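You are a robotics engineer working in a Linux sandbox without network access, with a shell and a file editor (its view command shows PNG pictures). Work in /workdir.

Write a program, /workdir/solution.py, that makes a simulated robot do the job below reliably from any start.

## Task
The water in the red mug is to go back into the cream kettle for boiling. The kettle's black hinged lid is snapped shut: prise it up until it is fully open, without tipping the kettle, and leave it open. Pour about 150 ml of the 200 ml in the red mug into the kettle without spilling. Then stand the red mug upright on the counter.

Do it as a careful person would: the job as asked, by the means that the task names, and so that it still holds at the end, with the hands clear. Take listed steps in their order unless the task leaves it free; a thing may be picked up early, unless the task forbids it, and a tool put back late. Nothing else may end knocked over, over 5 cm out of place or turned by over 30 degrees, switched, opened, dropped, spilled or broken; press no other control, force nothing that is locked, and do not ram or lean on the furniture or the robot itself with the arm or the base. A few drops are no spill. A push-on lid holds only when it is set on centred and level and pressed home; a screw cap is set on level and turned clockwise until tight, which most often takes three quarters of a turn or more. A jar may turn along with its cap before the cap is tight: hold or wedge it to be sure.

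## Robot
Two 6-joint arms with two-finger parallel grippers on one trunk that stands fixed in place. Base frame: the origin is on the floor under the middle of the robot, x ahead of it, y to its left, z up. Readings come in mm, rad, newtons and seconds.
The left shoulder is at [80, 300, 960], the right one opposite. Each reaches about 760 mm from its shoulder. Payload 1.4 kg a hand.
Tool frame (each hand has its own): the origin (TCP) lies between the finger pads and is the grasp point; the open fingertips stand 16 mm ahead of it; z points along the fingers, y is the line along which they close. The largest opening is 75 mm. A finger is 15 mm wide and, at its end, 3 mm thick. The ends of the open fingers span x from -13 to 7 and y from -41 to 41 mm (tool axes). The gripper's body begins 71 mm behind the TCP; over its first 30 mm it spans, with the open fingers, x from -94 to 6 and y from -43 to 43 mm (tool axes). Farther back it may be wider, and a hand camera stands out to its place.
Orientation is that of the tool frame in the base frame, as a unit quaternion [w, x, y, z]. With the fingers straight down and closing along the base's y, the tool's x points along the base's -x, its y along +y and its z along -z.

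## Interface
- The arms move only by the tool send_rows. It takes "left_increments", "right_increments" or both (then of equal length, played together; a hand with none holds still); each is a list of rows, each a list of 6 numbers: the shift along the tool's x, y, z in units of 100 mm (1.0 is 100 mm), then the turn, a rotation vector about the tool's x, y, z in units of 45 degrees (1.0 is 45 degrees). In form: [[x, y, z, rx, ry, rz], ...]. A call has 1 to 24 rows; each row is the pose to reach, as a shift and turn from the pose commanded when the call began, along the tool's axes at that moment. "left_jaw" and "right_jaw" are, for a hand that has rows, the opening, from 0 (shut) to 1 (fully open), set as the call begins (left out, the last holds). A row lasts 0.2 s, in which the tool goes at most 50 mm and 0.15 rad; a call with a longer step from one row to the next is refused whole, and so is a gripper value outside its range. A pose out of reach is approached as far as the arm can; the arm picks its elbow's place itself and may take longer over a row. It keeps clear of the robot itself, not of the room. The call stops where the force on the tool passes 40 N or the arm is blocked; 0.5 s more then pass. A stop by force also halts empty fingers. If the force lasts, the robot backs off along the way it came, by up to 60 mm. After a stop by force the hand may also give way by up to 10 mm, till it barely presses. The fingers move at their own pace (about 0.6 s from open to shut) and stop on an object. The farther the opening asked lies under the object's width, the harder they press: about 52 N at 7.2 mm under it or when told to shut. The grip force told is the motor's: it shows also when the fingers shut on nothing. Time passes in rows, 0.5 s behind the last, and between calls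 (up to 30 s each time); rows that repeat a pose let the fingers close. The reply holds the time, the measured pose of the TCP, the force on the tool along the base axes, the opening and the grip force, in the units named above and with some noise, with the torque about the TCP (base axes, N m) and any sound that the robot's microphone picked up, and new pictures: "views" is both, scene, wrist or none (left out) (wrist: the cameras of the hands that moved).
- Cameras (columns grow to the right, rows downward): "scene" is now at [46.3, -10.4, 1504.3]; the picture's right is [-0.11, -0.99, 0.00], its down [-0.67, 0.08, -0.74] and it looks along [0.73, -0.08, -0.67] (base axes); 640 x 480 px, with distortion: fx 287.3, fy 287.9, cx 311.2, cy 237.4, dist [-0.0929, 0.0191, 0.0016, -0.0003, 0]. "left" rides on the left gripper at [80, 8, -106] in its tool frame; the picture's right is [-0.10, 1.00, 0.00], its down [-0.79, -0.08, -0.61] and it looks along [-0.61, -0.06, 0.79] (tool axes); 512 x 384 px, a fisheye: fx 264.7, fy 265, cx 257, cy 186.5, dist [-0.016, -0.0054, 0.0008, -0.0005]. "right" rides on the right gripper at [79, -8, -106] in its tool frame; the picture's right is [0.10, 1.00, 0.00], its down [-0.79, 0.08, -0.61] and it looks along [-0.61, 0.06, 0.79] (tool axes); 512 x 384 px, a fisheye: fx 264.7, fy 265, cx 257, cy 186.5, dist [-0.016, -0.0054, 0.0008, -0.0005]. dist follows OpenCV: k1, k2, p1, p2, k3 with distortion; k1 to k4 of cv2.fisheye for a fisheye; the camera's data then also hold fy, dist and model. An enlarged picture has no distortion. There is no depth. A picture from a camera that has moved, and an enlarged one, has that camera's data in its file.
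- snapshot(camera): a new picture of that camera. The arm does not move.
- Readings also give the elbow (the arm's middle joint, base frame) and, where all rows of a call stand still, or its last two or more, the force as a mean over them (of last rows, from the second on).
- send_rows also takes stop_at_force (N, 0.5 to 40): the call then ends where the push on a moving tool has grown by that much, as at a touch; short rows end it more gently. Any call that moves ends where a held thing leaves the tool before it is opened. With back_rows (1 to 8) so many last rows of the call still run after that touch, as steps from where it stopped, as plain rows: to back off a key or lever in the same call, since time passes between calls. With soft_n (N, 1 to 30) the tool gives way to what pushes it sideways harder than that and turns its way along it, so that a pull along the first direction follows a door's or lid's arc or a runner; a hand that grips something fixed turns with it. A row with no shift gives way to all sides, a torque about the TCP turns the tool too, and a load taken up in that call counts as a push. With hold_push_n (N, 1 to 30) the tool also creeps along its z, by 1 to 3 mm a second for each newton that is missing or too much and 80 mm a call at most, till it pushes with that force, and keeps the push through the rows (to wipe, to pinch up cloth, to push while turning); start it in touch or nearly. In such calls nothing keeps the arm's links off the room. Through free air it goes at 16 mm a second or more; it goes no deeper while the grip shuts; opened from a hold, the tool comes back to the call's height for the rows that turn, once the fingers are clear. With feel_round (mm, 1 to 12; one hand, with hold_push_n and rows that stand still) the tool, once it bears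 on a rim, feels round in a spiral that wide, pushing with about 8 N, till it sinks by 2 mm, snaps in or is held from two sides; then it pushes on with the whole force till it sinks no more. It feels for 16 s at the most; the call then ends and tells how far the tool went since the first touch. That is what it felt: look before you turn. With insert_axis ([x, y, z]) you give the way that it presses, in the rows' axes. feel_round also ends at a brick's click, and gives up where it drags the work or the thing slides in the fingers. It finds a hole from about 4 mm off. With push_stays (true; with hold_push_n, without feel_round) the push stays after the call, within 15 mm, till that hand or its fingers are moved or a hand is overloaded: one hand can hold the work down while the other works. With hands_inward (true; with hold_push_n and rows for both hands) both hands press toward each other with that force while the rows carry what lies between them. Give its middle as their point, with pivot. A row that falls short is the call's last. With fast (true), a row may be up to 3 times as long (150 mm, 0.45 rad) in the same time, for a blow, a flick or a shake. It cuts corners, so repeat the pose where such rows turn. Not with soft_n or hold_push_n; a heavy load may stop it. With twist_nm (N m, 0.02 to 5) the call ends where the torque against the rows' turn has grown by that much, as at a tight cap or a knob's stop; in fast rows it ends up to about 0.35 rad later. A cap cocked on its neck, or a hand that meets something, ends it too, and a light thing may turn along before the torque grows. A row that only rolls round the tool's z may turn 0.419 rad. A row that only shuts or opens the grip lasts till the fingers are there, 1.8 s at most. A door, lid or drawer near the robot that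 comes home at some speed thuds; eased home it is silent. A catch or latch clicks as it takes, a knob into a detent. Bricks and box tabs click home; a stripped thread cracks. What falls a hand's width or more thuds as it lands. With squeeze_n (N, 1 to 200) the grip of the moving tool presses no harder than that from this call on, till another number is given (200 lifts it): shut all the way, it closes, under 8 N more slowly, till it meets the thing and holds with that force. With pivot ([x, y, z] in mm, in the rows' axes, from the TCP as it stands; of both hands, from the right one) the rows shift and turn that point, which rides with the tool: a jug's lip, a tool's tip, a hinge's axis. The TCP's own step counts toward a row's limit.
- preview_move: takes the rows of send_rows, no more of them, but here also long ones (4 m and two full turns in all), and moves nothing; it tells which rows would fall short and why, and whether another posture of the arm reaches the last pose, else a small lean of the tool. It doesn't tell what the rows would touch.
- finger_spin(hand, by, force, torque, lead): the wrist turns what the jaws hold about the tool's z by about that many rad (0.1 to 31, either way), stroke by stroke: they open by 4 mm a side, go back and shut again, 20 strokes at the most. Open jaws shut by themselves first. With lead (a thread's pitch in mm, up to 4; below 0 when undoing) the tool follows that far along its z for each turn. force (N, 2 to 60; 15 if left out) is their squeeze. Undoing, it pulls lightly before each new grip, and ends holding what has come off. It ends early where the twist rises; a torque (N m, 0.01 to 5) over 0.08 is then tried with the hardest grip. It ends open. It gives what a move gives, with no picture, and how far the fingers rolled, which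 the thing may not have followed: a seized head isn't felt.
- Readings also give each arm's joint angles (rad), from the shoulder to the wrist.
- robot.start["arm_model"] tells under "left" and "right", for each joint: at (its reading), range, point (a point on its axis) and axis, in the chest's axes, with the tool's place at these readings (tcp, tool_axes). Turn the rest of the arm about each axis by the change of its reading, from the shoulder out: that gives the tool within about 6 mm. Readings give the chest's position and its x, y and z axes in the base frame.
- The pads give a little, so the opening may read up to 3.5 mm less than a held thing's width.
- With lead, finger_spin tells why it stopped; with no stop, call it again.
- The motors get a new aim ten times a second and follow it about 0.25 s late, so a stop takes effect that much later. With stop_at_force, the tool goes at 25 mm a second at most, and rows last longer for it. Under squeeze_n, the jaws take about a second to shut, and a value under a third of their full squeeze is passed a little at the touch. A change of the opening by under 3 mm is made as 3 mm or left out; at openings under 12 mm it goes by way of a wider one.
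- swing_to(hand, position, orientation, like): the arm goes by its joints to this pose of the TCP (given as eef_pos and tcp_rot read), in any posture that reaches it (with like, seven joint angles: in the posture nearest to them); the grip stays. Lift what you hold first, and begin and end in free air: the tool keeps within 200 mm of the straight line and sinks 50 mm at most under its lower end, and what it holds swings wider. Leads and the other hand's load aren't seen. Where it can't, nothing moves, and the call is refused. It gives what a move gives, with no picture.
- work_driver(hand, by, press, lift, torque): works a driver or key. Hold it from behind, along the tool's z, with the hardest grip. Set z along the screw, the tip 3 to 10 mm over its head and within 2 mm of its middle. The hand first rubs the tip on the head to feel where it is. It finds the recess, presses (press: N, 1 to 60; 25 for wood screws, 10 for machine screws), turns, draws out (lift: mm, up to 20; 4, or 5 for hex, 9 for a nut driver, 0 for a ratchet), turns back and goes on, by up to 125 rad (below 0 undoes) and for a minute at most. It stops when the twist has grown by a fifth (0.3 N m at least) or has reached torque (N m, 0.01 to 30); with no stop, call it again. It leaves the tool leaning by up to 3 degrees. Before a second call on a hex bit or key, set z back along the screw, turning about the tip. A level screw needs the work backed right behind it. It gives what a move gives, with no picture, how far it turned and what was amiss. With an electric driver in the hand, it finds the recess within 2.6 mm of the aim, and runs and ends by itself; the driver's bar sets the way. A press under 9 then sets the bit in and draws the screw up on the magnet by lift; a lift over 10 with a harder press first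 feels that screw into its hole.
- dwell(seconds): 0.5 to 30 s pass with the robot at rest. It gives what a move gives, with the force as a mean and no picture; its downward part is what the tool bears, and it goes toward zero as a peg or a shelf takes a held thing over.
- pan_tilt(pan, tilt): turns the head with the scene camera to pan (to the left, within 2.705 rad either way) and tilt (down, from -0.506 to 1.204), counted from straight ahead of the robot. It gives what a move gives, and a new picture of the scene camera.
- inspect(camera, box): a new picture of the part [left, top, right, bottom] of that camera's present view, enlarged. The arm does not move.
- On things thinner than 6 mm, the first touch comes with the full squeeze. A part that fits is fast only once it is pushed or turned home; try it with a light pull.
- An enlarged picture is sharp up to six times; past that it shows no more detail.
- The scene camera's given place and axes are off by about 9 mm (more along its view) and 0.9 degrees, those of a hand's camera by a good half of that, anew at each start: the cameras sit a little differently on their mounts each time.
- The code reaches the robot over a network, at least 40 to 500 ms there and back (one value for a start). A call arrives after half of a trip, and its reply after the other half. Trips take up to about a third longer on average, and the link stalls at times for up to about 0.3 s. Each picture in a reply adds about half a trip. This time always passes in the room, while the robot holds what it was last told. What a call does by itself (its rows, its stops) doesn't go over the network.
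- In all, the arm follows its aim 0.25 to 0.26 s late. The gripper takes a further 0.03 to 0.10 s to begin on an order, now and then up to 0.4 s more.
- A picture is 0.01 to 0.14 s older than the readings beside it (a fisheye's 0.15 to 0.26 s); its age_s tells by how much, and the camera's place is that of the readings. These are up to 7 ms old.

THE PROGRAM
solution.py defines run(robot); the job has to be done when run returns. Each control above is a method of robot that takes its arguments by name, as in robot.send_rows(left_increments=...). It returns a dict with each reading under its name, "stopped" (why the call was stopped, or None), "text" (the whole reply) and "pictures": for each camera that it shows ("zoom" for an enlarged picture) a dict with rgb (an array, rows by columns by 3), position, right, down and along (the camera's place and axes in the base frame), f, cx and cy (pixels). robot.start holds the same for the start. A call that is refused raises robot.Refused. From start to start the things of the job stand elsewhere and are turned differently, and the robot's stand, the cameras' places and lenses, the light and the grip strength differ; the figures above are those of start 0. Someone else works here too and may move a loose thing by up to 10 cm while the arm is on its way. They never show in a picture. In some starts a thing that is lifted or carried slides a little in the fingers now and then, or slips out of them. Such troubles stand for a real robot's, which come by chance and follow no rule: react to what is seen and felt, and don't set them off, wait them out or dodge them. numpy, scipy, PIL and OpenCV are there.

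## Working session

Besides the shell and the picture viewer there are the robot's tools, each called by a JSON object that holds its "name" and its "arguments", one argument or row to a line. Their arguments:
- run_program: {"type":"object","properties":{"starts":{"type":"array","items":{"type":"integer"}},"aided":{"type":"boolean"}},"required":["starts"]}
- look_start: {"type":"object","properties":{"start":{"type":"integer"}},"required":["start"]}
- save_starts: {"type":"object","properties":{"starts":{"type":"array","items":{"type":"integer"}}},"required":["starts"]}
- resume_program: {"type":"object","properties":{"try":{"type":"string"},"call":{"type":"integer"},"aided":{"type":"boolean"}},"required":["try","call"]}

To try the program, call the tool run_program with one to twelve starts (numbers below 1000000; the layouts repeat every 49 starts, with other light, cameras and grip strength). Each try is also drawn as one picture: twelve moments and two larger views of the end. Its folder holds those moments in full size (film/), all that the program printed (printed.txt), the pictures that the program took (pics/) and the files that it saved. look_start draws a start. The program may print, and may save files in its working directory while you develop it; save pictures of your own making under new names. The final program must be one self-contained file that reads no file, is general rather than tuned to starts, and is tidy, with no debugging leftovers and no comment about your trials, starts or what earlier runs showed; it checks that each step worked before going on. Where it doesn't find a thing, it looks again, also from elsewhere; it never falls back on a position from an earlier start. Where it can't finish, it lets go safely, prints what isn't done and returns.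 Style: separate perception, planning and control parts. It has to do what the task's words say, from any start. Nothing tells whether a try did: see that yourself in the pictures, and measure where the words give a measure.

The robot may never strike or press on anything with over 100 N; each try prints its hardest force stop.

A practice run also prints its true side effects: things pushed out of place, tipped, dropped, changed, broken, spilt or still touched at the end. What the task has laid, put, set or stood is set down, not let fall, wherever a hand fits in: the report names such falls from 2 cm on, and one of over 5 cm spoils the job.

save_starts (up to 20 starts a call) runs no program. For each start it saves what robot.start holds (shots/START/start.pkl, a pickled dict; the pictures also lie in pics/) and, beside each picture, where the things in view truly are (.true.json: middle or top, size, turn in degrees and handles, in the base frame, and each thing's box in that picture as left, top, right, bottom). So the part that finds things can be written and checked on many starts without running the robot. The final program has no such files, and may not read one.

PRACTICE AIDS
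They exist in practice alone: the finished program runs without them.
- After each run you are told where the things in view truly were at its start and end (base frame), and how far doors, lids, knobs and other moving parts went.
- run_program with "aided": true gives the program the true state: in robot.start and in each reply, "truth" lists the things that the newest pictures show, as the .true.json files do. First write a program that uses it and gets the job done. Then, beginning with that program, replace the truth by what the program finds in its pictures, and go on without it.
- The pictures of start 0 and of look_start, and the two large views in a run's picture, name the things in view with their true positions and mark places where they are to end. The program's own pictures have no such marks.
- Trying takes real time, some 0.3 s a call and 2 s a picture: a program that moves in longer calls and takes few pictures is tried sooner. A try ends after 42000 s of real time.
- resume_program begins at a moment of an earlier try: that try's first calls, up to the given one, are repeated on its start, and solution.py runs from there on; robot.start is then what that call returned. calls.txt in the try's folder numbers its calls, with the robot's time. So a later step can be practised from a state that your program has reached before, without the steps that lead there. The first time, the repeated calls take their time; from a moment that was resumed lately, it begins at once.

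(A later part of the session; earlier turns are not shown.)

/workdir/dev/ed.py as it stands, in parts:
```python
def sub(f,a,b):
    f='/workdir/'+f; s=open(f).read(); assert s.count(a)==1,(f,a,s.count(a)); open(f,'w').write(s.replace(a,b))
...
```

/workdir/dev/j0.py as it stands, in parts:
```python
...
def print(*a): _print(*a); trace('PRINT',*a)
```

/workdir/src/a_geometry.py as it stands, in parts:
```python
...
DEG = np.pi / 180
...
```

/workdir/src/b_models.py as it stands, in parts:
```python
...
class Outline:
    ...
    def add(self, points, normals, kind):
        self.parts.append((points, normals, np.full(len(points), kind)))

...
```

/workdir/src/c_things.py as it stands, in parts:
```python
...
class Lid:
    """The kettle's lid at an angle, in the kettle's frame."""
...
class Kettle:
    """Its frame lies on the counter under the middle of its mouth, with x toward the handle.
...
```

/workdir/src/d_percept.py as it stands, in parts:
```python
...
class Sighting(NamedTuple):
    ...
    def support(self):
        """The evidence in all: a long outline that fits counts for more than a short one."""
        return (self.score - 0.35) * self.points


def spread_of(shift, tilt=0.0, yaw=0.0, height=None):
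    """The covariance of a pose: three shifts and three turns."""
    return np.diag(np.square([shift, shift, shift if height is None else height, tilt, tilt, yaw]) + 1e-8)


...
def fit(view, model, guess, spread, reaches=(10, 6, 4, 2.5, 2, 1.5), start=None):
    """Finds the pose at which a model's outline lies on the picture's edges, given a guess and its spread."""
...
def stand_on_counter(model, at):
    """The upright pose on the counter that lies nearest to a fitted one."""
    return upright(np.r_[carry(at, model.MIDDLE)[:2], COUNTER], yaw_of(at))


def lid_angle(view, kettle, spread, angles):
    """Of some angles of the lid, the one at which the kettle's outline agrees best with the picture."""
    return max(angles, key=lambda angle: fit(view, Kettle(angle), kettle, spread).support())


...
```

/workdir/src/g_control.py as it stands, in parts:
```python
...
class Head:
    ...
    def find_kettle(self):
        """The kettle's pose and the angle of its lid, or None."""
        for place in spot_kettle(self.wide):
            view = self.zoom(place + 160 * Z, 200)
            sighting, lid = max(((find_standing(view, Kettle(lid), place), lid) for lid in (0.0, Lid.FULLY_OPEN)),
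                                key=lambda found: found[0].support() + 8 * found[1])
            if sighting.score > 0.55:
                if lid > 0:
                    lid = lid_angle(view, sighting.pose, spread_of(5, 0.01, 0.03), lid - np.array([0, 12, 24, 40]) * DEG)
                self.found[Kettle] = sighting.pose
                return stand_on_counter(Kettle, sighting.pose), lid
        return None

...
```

```bash
cd /workdir; cat src/h_job.py
```

```text
# ======================================================================================
# The job
# ======================================================================================

HEAD_WAYS = ((0.0, 0.85), (0.35, 0.75), (-0.35, 0.75), (0.0, 0.6))  # pan and tilt
MOST_STEPS, MOST_TROUBLES = 24, 8


class Taken(NamedTuple):
    """The arm that holds the mug, where it took it, its posture there, and how far off that height the mug may be let go."""
    side: str
    place: np.ndarray
    posture: Posture
    slack: float = 15.0


class Job:
    """Clears the hands, looks, picks the next step from what it sees and does it; until all is done."""

    def __init__(self, robot):
        self.arms = {side: Arm(robot, side) for side in SIDE}
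        self.postures = {side: arm.posture for side, arm in self.arms.items()}
        self.head = Head(robot, self.arms.values())
        self.setbacks = Trouble, robot.Refused
        self.room = Room()
        self.home = None  # where the kettle is to stand in the end
        self.touched = set()  # the things that a hand has touched since the last survey
        self.alarms = set()  # the things that the head has seen moved
        self.fill = self.water = None  # the ml in the mug before the pour, and now
        self.spilt = 0.0
        self.tipped_to, self.poured, self.gauged = None, False, False
        self.taken = self.hold = None  # while a hand holds the mug; the hold is the tool's pose in the mug's frame

    @property
    def keep(self):
        """The ml that are to stay in the mug."""
        return max(self.fill - PORTION, 25.0)

    def run(self):
        self.unfold()
        troubles = 0
        for _ in range(MOST_STEPS):
            try:
                self.clear_hands()
                self.survey()
                step = self.next_step()
                if step is None:
                    return
                step()
            except self.setbacks as trouble:
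                print(f"Trouble: {trouble}.")
                self.look_round(HEAD_WAYS[:1])
                troubles += 1
                if troubles == MOST_TROUBLES:
                    break
        self.clear_hands()
        raise Trouble("too many tries")

    def next_step(self):
        """What to do next, or None when all is done. Where the arms cannot do it with ease, less ease has to serve."""
        if self.poured and self.room.lid == Lid.FULLY_OPEN and self.kettle_at_home():
            return None
        steps = (self.plan_step(least) for least in (ENOUGH, ENOUGH / 2, 1.0))
        return required(next(filter(None, steps), None), "what comes next is out of the arms' reach")

    def plan_step(self, least):
        postures, room, is_open = self.postures, self.room, self.room.lid == Lid.FULLY_OPEN
        if is_open and self.poured:
            name, slide = "kettle", plan_kettle_slide(postures, room, self.home, (1.0, 0.7, 0.4), least)
        elif not workable(postures, room, least / 2 if is_open else least):
            name, slide = "kettle", plan_kettle_turn(postures, room, least)
        elif not is_open:
            return partial(self.open_lid, plan_prise(postures, room, least))
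        else:
            pourers = pouring_arms(postures, room, min(2 * least, ENOUGH)) or pouring_arms(postures, room, least / 2)
            eases = {side: ease_of_taking(postures[side], room, room.mug[None])[0] for side in pourers}
            side = max(eases, key=eases.get)
            if eases[side] > least + 2:
                return partial(self.pour_mug, self.arms[side])
            name, slide = "mug", plan_mug_slide(postures, room, pourers, least)
        return slide and partial(self.slide, name, slide)

    def kettle_at_home(self):
        shift = norm(carry(self.room.kettle, 30 * X) - carry(self.home, 30 * X))
        return shift < 28 and gap(self.room.kettle, self.home)[1] < 15 * DEG

    def undone(self):
        """What is still to do, in words."""
        parts = {"opening the lid": self.room.lid < Lid.FULLY_OPEN, "pouring": not self.poured,
                 "standing the mug on the counter": self.room.mug is None,
                 "putting the kettle back": self.home is not None and not self.kettle_at_home()}
        return ", ".join(name for name, open_ in parts.items() if open_) or "the last check"

    def outcome(self):
        """How the finished job stands, in words."""
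        amount = self.fill - self.water
        verdict = "Done" if abs(amount - PORTION) < PORTION_TOLERANCE else "Done, but not with the amount asked for"
        source = "the level in the mug" if self.gauged else "the mug's tilt alone"
        return (f"{verdict}: the lid is open, the mug stands, and {amount:.0f} ml were poured, going by {source}."
                + (f" About {self.spilt:.0f} ml were spilt before the pour." if self.spilt else ""))

    # Looking and getting there

    def unfold(self):
        """Parks both arms from where they start, in front of the counter."""
        for arm in self.arms.values():
            x, y, z = place_of(arm.tool)
            if z < COUNTER + 50:
                arm.move(pose((min(x - 30, 300), y, z + 20), arm.tool[:3, :3]), 40)
            arm.play(np.linspace(arm.aim, parked_joints(arm.side), 30)[1:], 42)

    def clear_hands(self):
        """Stands the mug if it is held, lets go of everything and parks the arms."""
        if self.taken:
            self.stand_mug()
        for arm in self.arms.values():
            if arm.way_out and arm.width < arm.opening - 3:
                arm.relax()
                arm.set_jaws(arm.opening)
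            arm.withdraw()
            if norm(arm.aim - parked_joints(arm.side)) > 0.01:
                arm.travel(self.room, parked_joints(arm.side), arm.opening)

    def look_round(self, ways):
        """Notes where the head finds the kettle and the standing mug. Gives both finds, or None for each."""
        kettle = mug = None
        for pan, tilt in ways:
            self.head.turn(pan, tilt)
            kettle, mug = kettle or self.head.find_kettle(), mug or (None if self.taken else self.head.find_mug())
            if kettle and mug:
                break
        if kettle:
            if self.home is None:
                self.home = kettle[0]
            elif "kettle" not in self.touched and gap(kettle[0], self.room.kettle)[0] > 20:  # Someone else has moved it.
                self.home = kettle[0] @ inverse(self.room.kettle) @ self.home
            self.room = self.room._replace(kettle=kettle[0])
        if mug:
            self.room = self.room._replace(mug=mug[0], back=max(mug[0][0, 3] + 70, self.room.back))
        return kettle, mug

    def survey(self):
        """Takes in how things stand, with the arms out of the way."""
        self.room = self.room._replace(mug=None)
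        kettle, mug = self.look_round(HEAD_WAYS)
        self.room, self.touched = self.room._replace(lid=required(kettle, "no upright kettle is in sight")[1]), set()
        water = required(mug, "no upright red mug is in sight")[1]
        if self.fill is None:
            self.fill = self.water = water if water is not None and abs(water - STATED_FILL) < 35 else STATED_FILL
            front = self.head.find_front()
            self.room = self.room._replace(front=front, back=max(front + 230, self.room.back))
        elif self.tipped_to is None and water is not None and 5 < self.fill - water < 60:
            self.spilt += self.fill - water
            self.fill = self.water = water

    def check_unmoved(self, name):
        """The head gives one alarm for each thing, as an arm in its view may mislead it. The hands look as well."""
        if name not in self.alarms and self.head.sees_moved(self.model(name)):
            self.alarms.add(name)
            raise Trouble(f"the {name} seems to have been moved")

    def model(self, name):
        return Kettle(self.room.lid) if name == "kettle" else Mug()

    def sight(self, arm, name, view=None, spread=2.0):
        """Looks at the standing kettle or mug with a hand's camera, if need be again from farther back."""
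        model, expected = self.model(name), getattr(self.room, name)
        found = arm.sight(view or arm.view(), model, expected, spread_of(spread, 0, 0.03, 0))
        if found is None and view is None:
            arm.move(backed_off(arm.target, 30, 10))
            arm.posture.loosen(8, 1.5 * DEG)
            found = arm.sight(arm.view(), model, expected, spread_of(6, 0, 0.05, 0))
        self.room = self.room._replace(**{name: required(found, f"the {name} is not where it was")})
        return found

    def approach(self, arm, name, tools, opening):
        """Brings a hand by some poses in a thing's frame to the last of them, and looks at the thing from each."""
        thing = getattr(self.room, name)
        arm.travel(self.room, arm.posture.joints(thing @ tools[0])[0])
        self.check_unmoved(name)
        arm.posture.loosen(5, 1 * DEG)
        thing = self.sight(arm, name, spread=4.0)
        arm.set_jaws(opening)
        for count, tool in enumerate(tools[1:], 1):
            arm.way_out = list(inverse(tool) @ np.array(tools[count - 1::-1]))
            for _ in range(3):
                arm.settle(thing @ tool)
                thing = self.sight(arm, name)
                if gap(arm.tool, thing @ tool)[0] < 6:
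                    break
        if arm.settle(thing @ tools[-1]) > 8:
            raise Trouble(f"the {arm.side} hand does not get to the {name}")
        return thing

    def take(self, arm, name, grasp):
        tools = grasp.tools()
        thing = self.approach(arm, name, tools, grasp.opening)
        arm.way_out = list(inverse(grasp.hold) @ np.array(tools[::-1]))
        arm.move(thing @ grasp.hold, 6)
        if arm.settle(thing @ grasp.hold, tries=2) > 8:
            raise Trouble(f"something keeps the {arm.side} hand from the {name}")
        arm.grip(*grasp.widths)
        self.touched.add(name)

    def slide(self, name, plan):
        """Takes the kettle or the mug and slides it over the counter."""
        arm = self.arms[plan.side]
        self.take(arm, name, plan.grasp)
        thing = getattr(self.room, name)
        tools = np.array([between(thing, plan.goal, share) for share in np.linspace(0, 1, 13)[1:]]) @ inverse(thing) @ arm.tool
        arm.follow(tools, 12)
        arm.settle(tools[-1], 4, 2)
        self.room = self.room._replace(**{name: plan.goal})

    # The lid

    def open_lid(self, plan):
        """Puts the blade in at the spout, levers the lid out of its catch, and pushes it up until it falls back."""
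        arm = self.arms[plan.side]
        kettle = self.approach(arm, "kettle", plan.coming(), 0)
        self.touched.add("kettle")
        arm.way_out = [pose(-80 * Z)]
        levering = [plan.levering(slope) for slope in np.linspace(plan.steep, 8 * DEG, 9)]
        arm.follow(kettle @ np.array([plan.dipping(18), levering[0]]), 5)
        arm.follow(kettle @ np.array(levering[1:]), 8)
        arm.follow(kettle @ np.array([plan.lifting(lid * DEG) for lid in (8, 15)]), 5)
        if not lid_rises(arm.view(), kettle) or self.head.sees_moved(Kettle()):
            arm.follow(kettle @ np.array(levering[::-1] + [plan.dipping(-10)]), 8)
            raise Trouble("the lid stays shut")
        self.room = self.room._replace(lid=Lid.FULLY_OPEN)
        arm.follow(kettle @ np.array([plan.lifting(lid * DEG) for lid in (30, 45, 60, 70, 78, 86)]), 10)
        arm.set_jaws(0)

    # The mug

    def pour_mug(self, arm):
        """Takes the mug by its handle, and pours until the water in it is seen to be low enough."""
        self.take_mug(arm)
        if self.tipped_to is None:
            self.pour(arm, tilt_leaving(self.keep))
        for _ in range(3):
            self.gauge_water(arm)
            if self.water < self.keep + PORTION_TOLERANCE:
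                self.poured = True
                return
            self.pour(arm, self.tipped_to + tilt_leaving(self.keep) - tilt_leaving(self.water))

    def take_mug(self, arm):
        self.take(arm, "mug", BY_HANDLE)
        place = self.sight(arm, "mug", arm.view())
        self.taken, self.hold = Taken(arm.side, place, deepcopy(arm.posture)), inverse(place) @ arm.tool
        self.room, arm.load_middle = self.room._replace(mug=None), carry(inverse(self.hold), Mug.CENTRE)
        arm.bear(Mug.weight_with(self.water))
        arm.move(pose(70 * Z) @ arm.target, 10)
        arm.posture.loosen(8, 2 * DEG)
        self.check_hold(arm, arm.view())

    def check_hold(self, arm, view):
        """Sees how the mug lies in the hand now, and that this is still good to pour with."""
        self.hold = required(arm.holding(view, self.hold), "the mug is not seen in the hand")
        shift, turn = gap(self.hold, HANDLE_HOLD)
        if shift > 18 or turn > 25 * DEG:
            raise Trouble("the mug has slid in the fingers")

    def carry_mug(self, arm, goal, hold):
        arm.follow(route_upright(arm.posture, self.room, hold, arm.target @ inverse(hold), goal) @ hold, 22)

    def pouring_tools(self, plan, tilts):
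        return self.room.kettle @ np.array([plan.mug(tilt) for tilt in tilts]) @ self.hold

    def pour(self, arm, last):
        """Tilts the mug over the kettle until the water nearly runs, looking at both on the way; tips it; and rights it."""
        self.check_unmoved("kettle")
        plan = required(plan_pour(arm.posture, self.room, self.hold, ENOUGH)
                        or plan_pour(arm.posture, self.room, self.hold, 1), "the mug cannot be poured as it lies in the hand")
        self.carry_mug(arm, self.room.kettle @ plan.mug(0.0), self.hold)
        self.check_unmoved("kettle")
        arm.posture.loosen(8, 2 * DEG)
        tilt = 0.0
        try:
            for stop in (0.0, 25 * DEG, min(38 * DEG, tilt_leaving(self.water) - 8 * DEG)):
                if stop > tilt:
                    way, tilt = np.linspace(tilt, stop, 5)[1:], stop
                    arm.follow(self.pouring_tools(plan, way), 15)
                if not self.look_past_mug(arm) and stop > 0:  # Beside the upright mug it may lie outside the picture.
                    raise Trouble("the kettle is not seen under the mug")
                left = arm.settle(self.pouring_tools(plan, [stop])[0], 3)
            if left > 8:
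                raise Trouble("the mug does not get over the kettle's mouth")
            self.tip(arm, plan, tilt, last)
        finally:
            arm.follow(self.pouring_tools(plan, np.linspace(tilt, 0, 6)), 18)

    def look_past_mug(self, arm):
        """Checks how the mug lies in the hand, and tells whether the kettle is found past it."""
        view = arm.view()
        self.check_hold(arm, view)
        with suppress(Trouble):
            self.sight(arm, "kettle", view.past(Mug(), arm.tool @ inverse(self.hold)))
            return True
        return False

    def tip(self, arm, plan, first, last):
        """Tips the mug to a last tilt, lets the water run and tips it back. Briskly: a trickle would cling to its wall."""
        tilts = first + (last - first) * np.array([0.11, 0.25, 0.42, 0.58, 0.72, 0.83, 0.92, 0.97] + [1] * 5)
        aims, margins = arm.posture.joints(self.pouring_tools(plan, tilts))
        if margins.min() < 1:
            raise Trouble("the arm cannot tip the mug far enough")
        waters = np.minimum(self.water, volume_at(np.r_[first, tilts[:-1]]))
        self.tipped_to, self.water = last, waters[-1]
        arm.send(aims, weights=Mug.weight_with(waters))
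        arm.send(np.r_[aims[-3:], aims[[5, 3, 2, 1, 0, 0, 0]]])

    def gauge_water(self, arm):
        """Shows the held mug to the head; and once more at another place, unless the level is the one wanted."""
        levels = []
        for mug in plan_showings(arm.posture, self.room, self.hold, self.head.wide.eye):
            self.carry_mug(arm, mug, self.hold)
            self.note_hold(arm)
            level = self.head.read_water(arm.tool @ inverse(self.hold))
            if level is not None:
                levels.append(level)
                if abs(level - self.keep) < PORTION_TOLERANCE:
                    break
        self.gauged = bool(levels)
        self.water = min(levels, key=lambda level: abs(level - self.keep), default=self.water)

    def note_hold(self, arm):
        """Tells whether the mug is seen in the hand, and notes how it lies there."""
        hold = arm.holding(arm.view(), self.hold)
        if hold is not None:
            self.hold = hold
        return hold is not None

    def stand_mug(self):
        """Stands the mug near where it was taken, with the posture that the arm had there."""
        side, place, posture, slack = self.taken
        arm = self.arms[side]
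        if arm.width > 6:
            arm.posture.state, arm.posture.spread = posture.state, posture.spread.copy()
            arm.weight, place = Mug.weight_with(self.water), plan_standing(arm.posture, self.room, place, self.home)
            self.carry_mug(arm, pose(55 * Z) @ place, standing_hold(self.hold))
            slack += 0 if self.note_hold(arm) else 30
            tool = place @ standing_hold(self.hold)
            early = place[2, 3] - lowest(tool @ inverse(self.hold))  # A mug that hangs askew lands on its edge.
            if abs(arm.set_down(pose(early * Z) @ tool)) > slack:
                self.taken = self.taken._replace(slack=slack + 10)
                raise Trouble("the mug does not come to rest on the counter")
        arm.weight, self.taken, self.hold = 0.0, None, None
        self.room = self.room._replace(mug=place)


def required(found, trouble):
    if found is None:
        raise Trouble(trouble)
    return found


def run(robot):
    job = Job(robot)
    try:
        job.run()
        print(job.outcome())
    except job.setbacks as trouble:
        print(f"Giving up: {trouble}. Not done: {job.undone()}.")
```

```bash
cd /workdir; cat dev/su.sh; ls runs | tail -30 | tr '\n' ' '; echo; cat dev/j0.py | head -70
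```

```text
#!/bin/bash
# su.sh RUN... : key lines
for r in "$@"; do echo "== $r"; grep -h " < slide\| < open_lid\| < tip\|flow est\| < gauge_water\| < set_down\| ! \|PRINT\|TEXT\|sees_moved True\|^real\|Error\|hold None" /workdir/runs/$r/trace.txt | sed 's/  K\[/ K[/; s/\.0,/,/g; s/\.0\]/]/g; s/\(\.[0-9]\)[0-9]\{4,\}/\1/g' | cut -c1-${W:-190}; done
039_start114 039_start115 039_start116 039_start118 039_start119 039_start120 039_start121 039_start124 039_start126 039_start128 039_start129 039_start130 040_start115 041_start115 042_start115 043_start115 044_start115 045_start131 045_start132 045_start133 045_start134 045_start135 045_start137 045_start139 045_start140 045_start142 045_start143 045_start144 045_start146 046_start146 


_wrap(Job,'survey',lambda s,r: f'K{_p(s.room.kettle)} lid {s.room.lid/DEG:.0f} M{_p(s.room.mug)} water {s.water:.0f}')
_wrap(Job,'slide',lambda s,r,n,p: f'{p.side} goal {_p(p.goal)} open {p.grasp.opening} pitch {np.arcsin(-p.grasp.hold[2,2])/DEG:.0f} left {delta(s.arms[p.side].tool,s.arms[p.side].target)}')
_wrap(Job,'open_lid',lambda s,r,p: f'{p.side} askew {p.askew()/DEG:.0f} face {p.face} steep {p.steep/DEG:.0f}')
_wrap(Job,'take',lambda s,r,a,*x: f'{a.side} width {a.width}')
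_wrap(Job,'pour_mug'); _wrap(Job,'stand_mug'); _wrap(Job,'gauge_water',lambda s,r,a: f'{s.water:.1f} {s.gauged}'); _wrap(Head,'read_water',lambda s,r,m: r); _wrap(Arm,'set_down',lambda s,r,t: f'{r:.1f} {delta(s.tool,t)}')
_wrap(Job,'tip',lambda s,r,a,p,t0,t1: f'{a.side} {np.array(p)/[DEG,DEG,1,1]} {t0/DEG:.1f}->{t1/DEG:.1f}')
_wrap(Head,'sees_moved',lambda s,r,*a: r)
_h=Arm.holding
def holding(a,v,hold):
    h=_h(a,v,hold)
    if h is None: trace('   hold None w',a.width)
    else: trace('   hold',delta(h,HANDLE_HOLD),'w',a.width,'tilt',round(tilt_of(a.tool@inverse(h))/DEG,1),'lag',delta(a.tool,a.target),'true',TRUTH.get('mug',{}).get('tilt'))
    return h
Arm.holding=holding
_fh=find_held
def find_held(view,mug,pads):
    r=_fh(view,mug,pads); trace('   held',round(r.score,2)); _keep('held',view,guess=mug,found=r.pose,model='Mug',score=r.score,pads=pads); return r
def lid_angle(view,kettle,spread,angles):
    f=[fit(view,Kettle(a),kettle,spread) for a in angles]; sup=np.array([x.support() for x in f]); i=sup.argmax()
    trace('   lid_angle',angles[i]/DEG,sup.round(),round(f[i].score,2),_truth()); _keep('lid',view,guess=kettle,found=f[i].pose,model='Kettle',lid=angles[i],score=f[i].score); return angles[i]
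_lr=lid_rises
def lid_rises(view,kettle):
    lid_angle(view,kettle,spread_of(8,0.06,0.08),np.array([0,7,12,18,24])*DEG); return _lr(view,kettle)
_fs=find_standing
def find_standing(view,model,place):
    r=_fs(view,model,place); trace('   standing',type(model).__name__,round(getattr(model,'lid',0),1),round(r.score,2),round(r.support())); _keep('standing',view,guess=upright(place,0.),found=r.pose,model=type(model).__name__,lid=getattr(model,'lid',0),score=r.score); return r
_s2=Arm.send
def send2(s,aims,opening=None,weights=None,**k):
    if weights is not None and len(weights)>8:
        r=_s2(s,aims,opening,weights,views='wrist',**k); _keep('flow',View(r['pictures'][s.side])); J=JOB[0]
        trace('   flow est tilt',round(tilt_of(s.tool@inverse(J.hold))/DEG,1),'lag',delta(s.tool,s.target),_truth()); return r
    return _s2(s,aims,opening,weights,**k)
Arm.send=send2
_print=print
def print(*a): _print(*a); trace('PRINT',*a)
```

```bash
cd /workdir; for r in runs/03[5-9]_* runs/045_*; do g=$(grep -h " < gauge_water" $r/trace.txt 2>/dev/null | sed 's/.*gauge_water//' | cut -c1-150 | tr '\n' '|'); f=$(grep -h "flow est" $r/trace.txt 2>/dev/null| head -1 | cut -c1-40); [ -n "$g" ] && echo "$(basename $r) $f :: $g"; done | cut -c1-260 | tail -45
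```

```text
035_start102    flow est tilt 73.7 lag [-0.1 -0.2  1. ::  49.8 False  K[540. 279.] y-77.0 t0 lid 82.0 M[303.0, 41.0, 1020.0] y81.0 t3|
035_start104    flow est tilt 74.2 lag [-2.   0.3 -4. ::  50.4 True  K[499. 209.] y-87.0 t0 lid 82.0 M[337.0, 129.0, 1026.0] y96.0 t2|
035_start110    flow est tilt 73.6 lag [ 0.2 -1.7 -7. ::  59.4 True  K[493.  75.] y54.0 t0 lid 81.9 M[315.0, 122.0, 1021.0] y101.0 t3|
035_start122    flow est tilt 74.8 lag [-1.2 -0.9  0. ::  40.5 True  K[512. 239.] y-99.0 t0 lid 82.0 M[319.0, 128.0, 1021.0] y113.0 t6|
035_start125    flow est tilt 74.5 lag [-0.5 -1.1  1. ::  44.1 True  K[551.  64.] y101.0 t0 lid 82.0 M[305.0, 32.0, 1019.0] y-109.0 t2|
035_start127    flow est tilt 74.4 lag [ 0.2  0.  -2. ::  45.0 True  K[528. 104.] y-101.0 t0 lid 82.0 M[312.0, 79.0, 1028.0] y83.0 t2|
035_start138    flow est tilt 74.2 lag [ 0.1 -0.7 -4. ::  46.8 True  K[549. 295.] y83.0 t0 lid 82.0 M[315.0, 140.0, 1023.0] y99.0 t4|
036_start100    flow est tilt 72.8 lag [ 1.8 -1.4 -7. ::  58.6 True  K[558. 173.] y61.0 t0 lid 82.0 M[311.0, 145.0, 1013.0] y101.0 t7|
036_start101    flow est tilt 73.2 lag [-0.5 -0.1 -1. ::  52.2 True  K[466. 151.] y89.0 t0 lid 81.9 M[320.0, 135.0, 1026.0] y97.0 t4|
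036_start103    flow est tilt 74.0 lag [-1.2  0.6 -0. ::  47.6 True  K[401. 172.] y-89.0 t0 lid 82.0 M[309.0, -28.0, 1069.0] y111.0 t1|
036_start106    flow est tilt 74.7 lag [ 1.7  0.1 -4. ::  45.8 True  K[556. 220.] y62.0 t0 lid 82.0 M[308.0, 146.0, 1019.0] y100.0 t2|
036_start107    flow est tilt 73.8 lag [-0.1 -1.4 -0. ::  50.3 True  K[548. -29.] y78.0 t0 lid 82.0 M[285.0, -60.0, 1025.0] y-124.0 t2|
036_start108    flow est tilt 73.3 lag [-0.9  0.2 -0. ::  52.2 True  K[522. 142.] y-57.0 t0 lid 81.9 M[314.0, 148.0, 1021.0] y97.0 t1|
036_start109    flow est tilt 74.2 lag [ 0.9  1.1 -2. ::  48.5 True  K[561. 187.] y61.0 t0 lid 81.8 M[325.0, 157.0, 1026.0] y100.0 t2|
036_start111    flow est tilt 74.4 lag [ 0.6  0.8 -4. ::  52.2 True  K[581.  92.] y75.0 t0 lid 81.9 M[321.0, 89.0, 1022.0] y-95.0 t1|
036_start112    flow est tilt 74.2 lag [ 0.1 -3.4  4. ::  49.4 True  K[577.  90.] y54.0 t0 lid 82.0 M[322.0, 96.0, 1028.0] y-95.0 t2|
036_start113    flow est tilt 72.8 lag [-1.9 -0.5 -1. ::  49.4 True  K[540. 143.] y8.0 t0 lid 82.0 M[329.0, 88.0, 1029.0] y-94.0 t2|
036_start123    flow est tilt 73.8 lag [-0.7 -0.1 -4. ::  48.5 True  K[595. 164.] y-83.0 t0 lid 82.0 M[309.0, 142.0, 1026.0] y98.0 t2|
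036_start99    flow est tilt 73.9 lag [-1.1 -0.4 -0. ::  45.8 True  K[446.  50.] y116.0 t0 lid 82.0 M[311.0, -64.0, 1023.0] y-128.0 t2|
039_start114    flow est tilt 73.8 lag [-0.6  0.1  0. ::  56.7 True  K[583.  47.] y96.0 t0 lid 82.0 M[321.0, 31.0, 1019.0] y-107.0 t3|
039_start116    flow est tilt 74.2 lag [-0.8 -0.9 -2. ::  49.4 True  K[528. 156.] y-105.0 t0 lid 82.0 M[328.0, 123.0, 1021.0] y97.0 t2|
039_start118    flow est tilt 73.8 lag [-1.4 -2.2  3. ::  51.2 True  K[556. 103.] y59.0 t0 lid 82.0 M[330.0, 99.0, 1022.0] y-98.0 t1|
039_start119    flow est tilt 74.1 lag [ 0.5  0.  -1. ::  44.8 True  K[552. 150.] y61.0 t0 lid 82.0 M[313.0, 115.0, 1027.0] y98.0 t2|
039_start120    flow est tilt 73.1 lag [ 0.2 -1.4  3. ::  64.0 True  K[527. 135.] y66.0 t0 lid 82.0 M[312.0, 76.0, 1022.0] y-96.0 t7|
039_start121    flow est tilt 73.7 lag [-0.4  0.5  0. ::  51.2 True  K[607. 193.] y-76.0 t0 lid 82.0 M[317.0, 156.0, 1021.0] y97.0 t1|
039_start124    flow est tilt 74.1 lag [-0.5 -1.  -5. ::  53.1 True  K[501. 182.] y-97.0 t0 lid 82.0 M[313.0, 133.0, 1024.0] y97.0 t1|
039_start126    flow est tilt 73.7 lag [-2.1 -0.7 -1. ::  49.4 True  K[464. 195.] y-77.0 t0 lid 82.0 M[310.0, 139.0, 1023.0] y96.0 t4|
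039_start128    flow est tilt 73.4 lag [ 2.9 -0.  -2. ::  47.6 True  K[582. 144.] y61.0 t0 lid 81.9 M[324.0, 142.0, 1030.0] y101.0 t1|
039_start129    flow est tilt 74.1 lag [ 0.4 -0.9 -2. ::  47.6 True  K[549. 281.] y-84.0 t0 lid 82.0 M[308.0, 145.0, 1023.0] y98.0 t2|
039_start130    flow est tilt 73.5 lag [ 2.7  0.6 -2. ::  48.5 True  K[560. 179.] y70.0 t0 lid 82.0 M[331.0, 146.0, 1029.0] y99.0 t1|
045_start131    flow est tilt 69.7 lag [ 0.5 -1.4 -2. ::  67.7 True  K[543. 201.] y-89.0 t0 lid 82.0 M[316.0, 70.0, 1024.0] y80.0 t2| 50.3 True  K[543. 201.] y-89.0 t0 lid 82.0 M[316.0, 67.0, 1026.0] y80.0 t2|
045_start132    flow est tilt 69.3 lag [-1.3  1.1  0. ::  71.4 True  K[593. 113.] y-81.0 t0 lid 82.0 M[320.0, 55.0, 1016.0] y82.0 t3| 48.5 True  K[593. 113.] y-81.0 t0 lid 82.0 M[312.0, 51.0, 1017.0] y97.0 t2|
045_start133    flow est tilt 73.7 lag [-4.5 -0.8 14. ::  49.4 True  K[558. 138.] y83.0 t0 lid 81.8 M[332.0, 134.0, 1027.0] y97.0 t3|
045_start134    flow est tilt 74.0 lag [ 1.4  0.9 -6. ::  48.5 True  K[512.  56.] y19.0 t0 lid 81.9 M[312.0, 15.0, 1025.0] y-109.0 t2|
045_start135    flow est tilt 67.3 lag [-1.9  0.2 -0. ::  75.9 True  K[566. 143.] y34.0 t0 lid 81.9 M[328.0, 60.0, 1026.0] y83.0 t1| 49.4 True  K[566. 143.] y34.0 t0 lid 81.9 M[328.0, 58.0, 1026.0] y81.0 t2|
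045_start137    flow est tilt 72.2 lag [ 1.1  1.8  1. ::  62.2 True  K[600. 108.] y-49.0 t0 lid 81.9 M[323.0, 80.0, 1018.0] y85.0 t5| 17.4 True  K[600. 108.] y-49.0 t0 lid 81.9 M[319.0, 73.0, 1016.0] y83.0 t4|
045_start139    flow est tilt 66.8 lag [ 0.4  0.1 -2. ::  81.4 True  K[561. 168.] y-95.0 t0 lid 82.0 M[311.0, 60.0, 1020.0] y82.0 t3| 53.1 True  K[561. 168.] y-95.0 t0 lid 82.0 M[308.0, 51.0, 1021.0] y80.0 t2|
045_start140    flow est tilt 72.9 lag [-0.8 -0.1 -6. ::  61.3 True  K[507. 152.] y56.0 t0 lid 82.0 M[313.0, 135.0, 1021.0] y102.0 t4|
045_start142    flow est tilt 74.2 lag [ 1.4 -1.9 -3. ::  49.4 True  K[578. 166.] y2.0 t0 lid 81.9 M[335.0, 139.0, 1017.0] y98.0 t15|
045_start143    flow est tilt 74.0 lag [-0.3  1.2 -2. ::  50.3 True  K[538. 118.] y-89.0 t0 lid 82.0 M[307.0, 132.0, 1024.0] y96.0 t3|
045_start144    flow est tilt 69.7 lag [-0.1 -1.5  1. ::  66.8 True  K[590.  20.] y71.0 t0 lid 81.9 M[321.0, -61.0, 1023.0] y-128.0 t2| 53.1 True  K[590.  20.] y71.0 t0 lid 81.9 M[325.0, 11.0, 1021.0] y-109.0 t1|
```

```bash
cd /workdir/dev; cat > /tmp/e1.py <<'EOF'
from ed import *
sub('src/d_percept.py', '''def lid_angle(view, kettle, spread, angles):
    """Of some angles of the lid, the one at which the kettle's outline agrees best with the picture."""
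    return max(angles, key=lambda angle: fit(view, Kettle(angle), kettle, spread).support())
''', '''def lid_angle(view, kettle):
    """How far a raised lid stands open: fully, unless the picture agrees clearly better with a smaller angle."""
    angles = Lid.FULLY_OPEN - np.array([0, 12, 24, 40]) * DEG
    supports = np.array([fit(view, Kettle(angle), kettle, spread_of(5, 0.01, 0.03)).support() for angle in angles])
    return angles[np.argmax(supports + 8 * (angles == Lid.FULLY_OPEN))]
''')
sub('src/g_control.py', '''                if lid > 0:
                    lid = lid_angle(view, sighting.pose, spread_of(5, 0.01, 0.03), lid - np.array([0, 12, 24, 40]) * DEG)
                self.found[Kettle] = sighting.pose
                return stand_on_counter(Kettle, sighting.pose), lid
''', '''                self.found[Kettle] = sighting.pose
                return stand_on_counter(Kettle, sighting.pose), lid_angle(view, sighting.pose) if lid > 0 else lid
''')
sub('dev/j0.py', '''def lid_angle(view,kettle,spread,angles):
''', '''def _lid_angle(view,kettle,spread,angles):
''')
sub('dev/j0.py', '''    lid_angle(view,kettle,spread_of(8,0.06,0.08)''', '''    _lid_angle(view,kettle,spread_of(8,0.06,0.08)''')
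EOF
PYTHONPATH=. python3 /tmp/e1.py; cat ed.py | head -20; cd ..; grep -h "lid_angle [4-8]" runs/03[5-9]_*/trace.txt runs/045_*/trace.txt | awk '{print}' | sed 's/.*lid_angle//' | cut -c1-40 | python3 -c "
import sys,re
d=[]
for l in sys.stdin:
    m=re.findall(r'-?\d+\.?\d*',l); v=list(map(float,m))
    if len(v)>=5: d.append(v[1]-max(v[2:5]))
d.sort(); print(len(d), d[:20])"; cat dev/mall.sh
```

```text
def sub(f,a,b):
    f='/workdir/'+f; s=open(f).read(); assert s.count(a)==1,(f,a,s.count(a)); open(f,'w').write(s.replace(a,b))
def between(f,a,b,new):
    f='/workdir/'+f; s=open(f).read(); assert s.count(a)==1,(f,a,s.count(a)); i=s.index(a); j=s.index(b,i) if b else len(s); open(f,'w').write(s[:i]+new+s[j:])
224 [-2.0, -1.0, 1.0, 2.0, 2.0, 2.0, 2.0, 2.0, 3.0, 3.0, 3.0, 3.0, 4.0, 4.0, 4.0, 4.0, 5.0, 5.0, 5.0, 5.0]
#!/bin/bash
cd /workdir; export OMP_NUM_THREADS=1 OPENBLAS_NUM_THREADS=1
dev/r m1 $(seq 0 2 48) > out/m1a.txt 2>&1 & dev/r m1 $(seq 1 2 48) > out/m1b.txt 2>&1; wait; cat out/m1a.txt out/m1b.txt | sort -n | cut -c1-330
```

```bash
cd /workdir; SEED=7 timeout 560 dev/mall.sh > out/mall7.txt 2>&1; wc -l out/mall7.txt; grep -ci "done" out/mall7.txt; grep -vi "done:" out/mall7.txt | head; head -3 out/mall7.txt
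```

```text
49 out/mall7.txt
0
0 ok Kl-70/0 lidl-30/66 Mr+60/50 hang61 tipl[350 105  10  12] stand0/0 Kl+61/8 | K 6 4 | relx 32 | 234s wet 50 n 107 cpu 10
1 ok lidr-25/66 hang55 tipr[30 90 10  0] stand0/0 | K 0 0 | relx -79 | 123s wet 49 n 58 cpu 5
2 ok Kl-60/0 lidl-25/66 Mr+100/98 Mr+20/0 hang60 tipl[  0 105  10  12] stand0/0 Kl+56/9 | K 15 0 | relx -32 | 267s wet 50 n 125 cpu 12
3 ok lidr-30/60 Mr+30/0 hang54 tipl[20 75 10  0] stand2/0 | K 0 0 | relx -89 | 160s wet 51 n 75 cpu 7
4 ok lidl20/66 Ml+60/0 hang55 tipl[   0 -120   10   12] stand35/0 | K 0 0 | relx -88 | 165s wet 52 n 77 cpu 7
5 ok lidl20/66 Mr-30/0 hang51 tipl[330 -90  10   0] stand0/0 | K 0 0 | relx -60 | 169s wet 57 n 77 cpu 7
6 ok lidl15/66 Mr-110/40 hang56 tipl[330 -90  10   0] stand0/0 | K 0 0 | relx -50 | 179s wet 60 n 79 cpu 7
7 ok lidl-5/55 Mr-60/136 Mrh-90/0 hang49 tipl[50 90 10  0] stand0/0 | K 0 0 | relx -71 | 208s wet 50 n 96 cpu 8
8 ok Kl-50/0 lidl-25/66 Ml+30/0 hang55 tipl[20 75 10  0] stand0/0 Kl+47/14 | K 4 2 | relx -88 | 228s wet 50 n 107 cpu 9
9 ok lidr-20/66 Mr+50/0 hang55 tipr[30 90 10  0] stand0/0 | K 0 0 | relx -27 | 158s wet 51 n 76 cpu 7
0 ok Kl-70/0 lidl-30/66 Mr+60/50 hang61 tipl[350 105  10  12] stand0/0 Kl+61/8 | K 6 4 | relx 32 | 234s wet 50 n 107 cpu 10
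1 ok lidr-25/66 hang55 tipr[30 90 10  0] stand0/0 | K 0 0 | relx -79 | 123s wet 49 n 58 cpu 5
2 ok Kl-60/0 lidl-25/66 Mr+100/98 Mr+20/0 hang60 tipl[  0 105  10  12] stand0/0 Kl+56/9 | K 15 0 | relx -32 | 267s wet 50 n 125 cpu 12
```

```bash
cd /workdir; cat src/[a-h]_*.py > /tmp/final.py; python3 - <<'EOF'
import ast,re,collections
s=open('/tmp/final.py').read(); t=ast.parse(s)
names=collections.Counter(re.findall(r'[A-Za-z_][A-Za-z_0-9]*',re.sub(r'"""[\s\S]*?"""','',s)))
defs=set()
for n in ast.walk(t):
    if isinstance(n,(ast.FunctionDef,ast.ClassDef)): defs.add(n.name)
    elif isinstance(n,ast.Name) and isinstance(n.ctx,ast.Store): defs.add(n.id)
    elif isinstance(n,ast.Attribute) and isinstance(n.ctx,ast.Store): defs.add(n.attr)
    elif isinstance(n,ast.alias): defs.add(n.asname or n.name)
    elif isinstance(n,ast.arg): defs.add(n.arg)
print([d for d in defs if names[d]<2])
L=s.split('\n'); print(len(L), collections.Counter(len(l)//10*10 for l in L if len(l)>=110))
print([(i+1,len(l)) for i,l in enumerate(L) if len(l)>130])
# unused locals / args
for f in ast.walk(t):
    if isinstance(f,ast.FunctionDef):
        st={n.id for n in ast.walk(f) if isinstance(n,ast.Name) and isinstance(n.ctx,ast.Store)}|{a.arg for a in f.args.args}
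        ld={n.id for n in ast.walk(f) if isinstance(n,ast.Name) and isinstance(n.ctx,ast.Load)}
        u=st-ld-{'_','self','cls'}
        if u: print(f.name,u)
EOF
```

```text
[]
1886 Counter({110: 91, 120: 35, 130: 4, 140: 1})
[(942, 138), (1020, 137), (1024, 135), (1115, 140), (1212, 131)]
lead {'lead'}
```

```bash
cd /workdir; grep -c " ok " out/mall7.txt; for n in 942 1020 1024 1115 1212; do sed -n ${n}p /tmp/final.py; done
```

```text
49
            corners[1:, 1:3] += scale * spread * (random.normal(size=(49, 1, len(start))) + 0.7 * random.normal(size=(49, 2, len(start))))
        stages += [(ways.levering(8 * DEG), 5 * DEG), (ways.lifting(45 * DEG), 50 * DEG), (ways.lifting(Lid.FULLY_OPEN), Lid.FULLY_OPEN)]
        options += [(worth[k], Prise(side, ways.skew[k], face[k], steep[k])) for k in np.flatnonzero(np.minimum(eases, bites) > least)]
    return ease(posture, [(mugs @ BY_HANDLE.tools()[0], room, balls, 16), (tools, room, balls, 0), (pose(70 * Z) @ tools, room, balls, 16)])
            options += [(worth[k], Slide(side, by_rim(rims.hold[hold[k]]), goals[goal[k]])) for k in np.flatnonzero(eases > least)]
```

```bash
cd /workdir; cp -r src /tmp/src_before_wrap; awk 'length>120 {print FILENAME":"FNR": "$0}' src/[a-h]_*.py | sed 's#src/##'
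```

```text
b_models.py:122:         on_ball = share * axis + np.sqrt(1 - share ** 2) * (around[:, :1] * first + around[:, 1:2] * np.cross(axis, first))
c_things.py:54:         seen &= ~hidden(eye, points, Kettle.body_distance, 220, -1.0) & (Kettle.body_distance(points) > 0.5) & ~over_spout
c_things.py:85:         return polyline_distance(points, np.insert(cls.HANDLE[[0, 2, 4, 5, 7, 9, 11]], 1, 0, axis=1)) - cls.HANDLE_RADIUS
c_things.py:97:         lines.flanks(heights, np.interp(heights, [self.BAND, self.HEIGHT], [self.FOOT_RADIUS, self.RIM_RADIUS]), "faint", -1)
c_things.py:112:         seen = ~hidden(eye, points, self.body_distance, 220, -2.5) & ~hidden(eye, points, self.handle_distance, 220, -3.5)
d_percept.py:168:     return max((fit(view, model, guess, spread, (10, 8, 6, 4, 2.5, 2, 1.5), start) for start in starts), key=Sighting.support)
d_percept.py:196:     body = sample_round(view, image, places, [(80 - z / 10, a, z) for a in range(-60, 61, 20) for z in (35, 80, 125, 170)])
d_percept.py:219:     guesses = [upright(place + shifts[scores[k].argmax()], yaws[k]) for k in best_apart(scores.max(1), heading(yaws), 0.3, 4)]
d_percept.py:241:     shut, *ajar = [fit(view, Kettle(lid * DEG), kettle, spread_of(8, 0.06, 0.08)).support() for lid in (0, 7, 12, 18, 24)]
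d_percept.py:246:     """Fits a held mug near a pose; if it is not there, also where it would be had it swung and slid between the pads."""
e_plan.py:22:     one = np.array([(0, 2, 12, 5), (-20, 4, -8, 6), (0, 7, -25, 7), (-38, 7, -24, 7), (-4, 12, -45, 12), (-56, 12, -46, 12)])
e_plan.py:109:             corners[1:, 1:3] += scale * spread * (random.normal(size=(49, 1, len(start))) + 0.7 * random.normal(size=(49, 2, len(start))))
e_plan.py:160:         skew, face, slope, askew = (np.asarray(value)[..., None] for value in (self.skew, self.face, slope, self.askew()))
e_plan.py:167:         return [self.blade(-66, 208, 48 * DEG) @ pose(-85 * Z), self.blade(-56, 200, self.steep, -30), self.dipping(-10)]
e_plan.py:181:     """The best way to prise the lid, or None. The steeper and straighter the blade, the farther it gets under the lid."""
e_plan.py:187:         stages += [(ways.levering(8 * DEG), 5 * DEG), (ways.lifting(45 * DEG), 50 * DEG), (ways.lifting(Lid.FULLY_OPEN), Lid.FULLY_OPEN)]
e_plan.py:191:         options += [(worth[k], Prise(side, ways.skew[k], face[k], steep[k])) for k in np.flatnonzero(np.minimum(eases, bites) > least)]
e_plan.py:223:     """The tool's pose in a thing's frame, the way there (mm back and up), the opening for it, and the widths of a good grip."""
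e_plan.py:253:         lip = np.multiply.outer(Kettle.HEIGHT + height, Z) - np.multiply.outer(self.shy, X) + ahead * heading(self.toward)
e_plan.py:258:     """How far the tool with the full mug lies from its command. At about 80 mm the robot takes the arm to be blocked."""
e_plan.py:282:     return ease(posture, [(mugs @ BY_HANDLE.tools()[0], room, balls, 16), (tools, room, balls, 0), (pose(70 * Z) @ tools, room, balls, 16)])
e_plan.py:338:     depth, ahead = (np.interp(pitch / DEG, [33, 45, 60, 75], values)[:, None] for values in ([18, 22, 24, 24], [10, 6, -2, -10]))
e_plan.py:344:     """Poses to slide the mug to that bring its handle into, or nearer to, the reach of an arm that can pour; and their costs."""
e_plan.py:373:         first = ease(posture, [(room.mug @ tools, room, balls, keep) for tools, keep in ((far, 16), (near, 0), (rims.hold, 0))])
e_plan.py:379:             options += [(worth[k], Slide(side, by_rim(rims.hold[hold[k]]), goals[goal[k]])) for k in np.flatnonzero(eases > least)]
e_plan.py:397:             options += [(worth[k], Slide(side, by_kettle_handle(holds[k]), kettles[-1])) for k in np.flatnonzero(eases > least)]
e_plan.py:404:     """The arms that can pour into the kettle where it stands, with some ease left for a mug that lies askew in the hand."""
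e_plan.py:411:     return bool((room.lid == Lid.FULLY_OPEN or plan_prise(postures, room, least)) and pouring_arms(postures, room, least))
e_plan.py:421:                       for pull, turn in ((pulls[k], turns[k]), (0.7 * pulls[k], turns[k] - np.sign(turns[k]) * 8 * DEG))]
g_control.py:112:         self.play(route_empty(self.posture, room, self.aim, np.clip(q, COMMAND_LOW, COMMAND_HIGH), opening), 40, opening=opening)
g_control.py:175:             return hidden(carry(inverse(tool), eye), carry(inverse(tool), points), lambda p: gripper_distance(p, width), 400, 3)
h_job.py:12:     """The arm that holds the mug, where it took it, its posture there, and how far off that height the mug may be let go."""
h_job.py:137:             elif "kettle" not in self.touched and gap(kettle[0], self.room.kettle)[0] > 20:  # Someone else has moved it.
h_job.py:212:         tools = np.array([between(thing, plan.goal, share) for share in np.linspace(0, 1, 13)[1:]]) @ inverse(thing) @ arm.tool
h_job.py:274:         """Tilts the mug over the kettle until the water nearly runs, looking at both on the way; tips it; and rights it."""
h_job.py:277:                         or plan_pour(arm.posture, self.room, self.hold, 1), "the mug cannot be poured as it lies in the hand")
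h_job.py:306:         """Tips the mug to a last tilt, lets the water run and tips it back. Briskly: a trickle would cling to its wall."""
```

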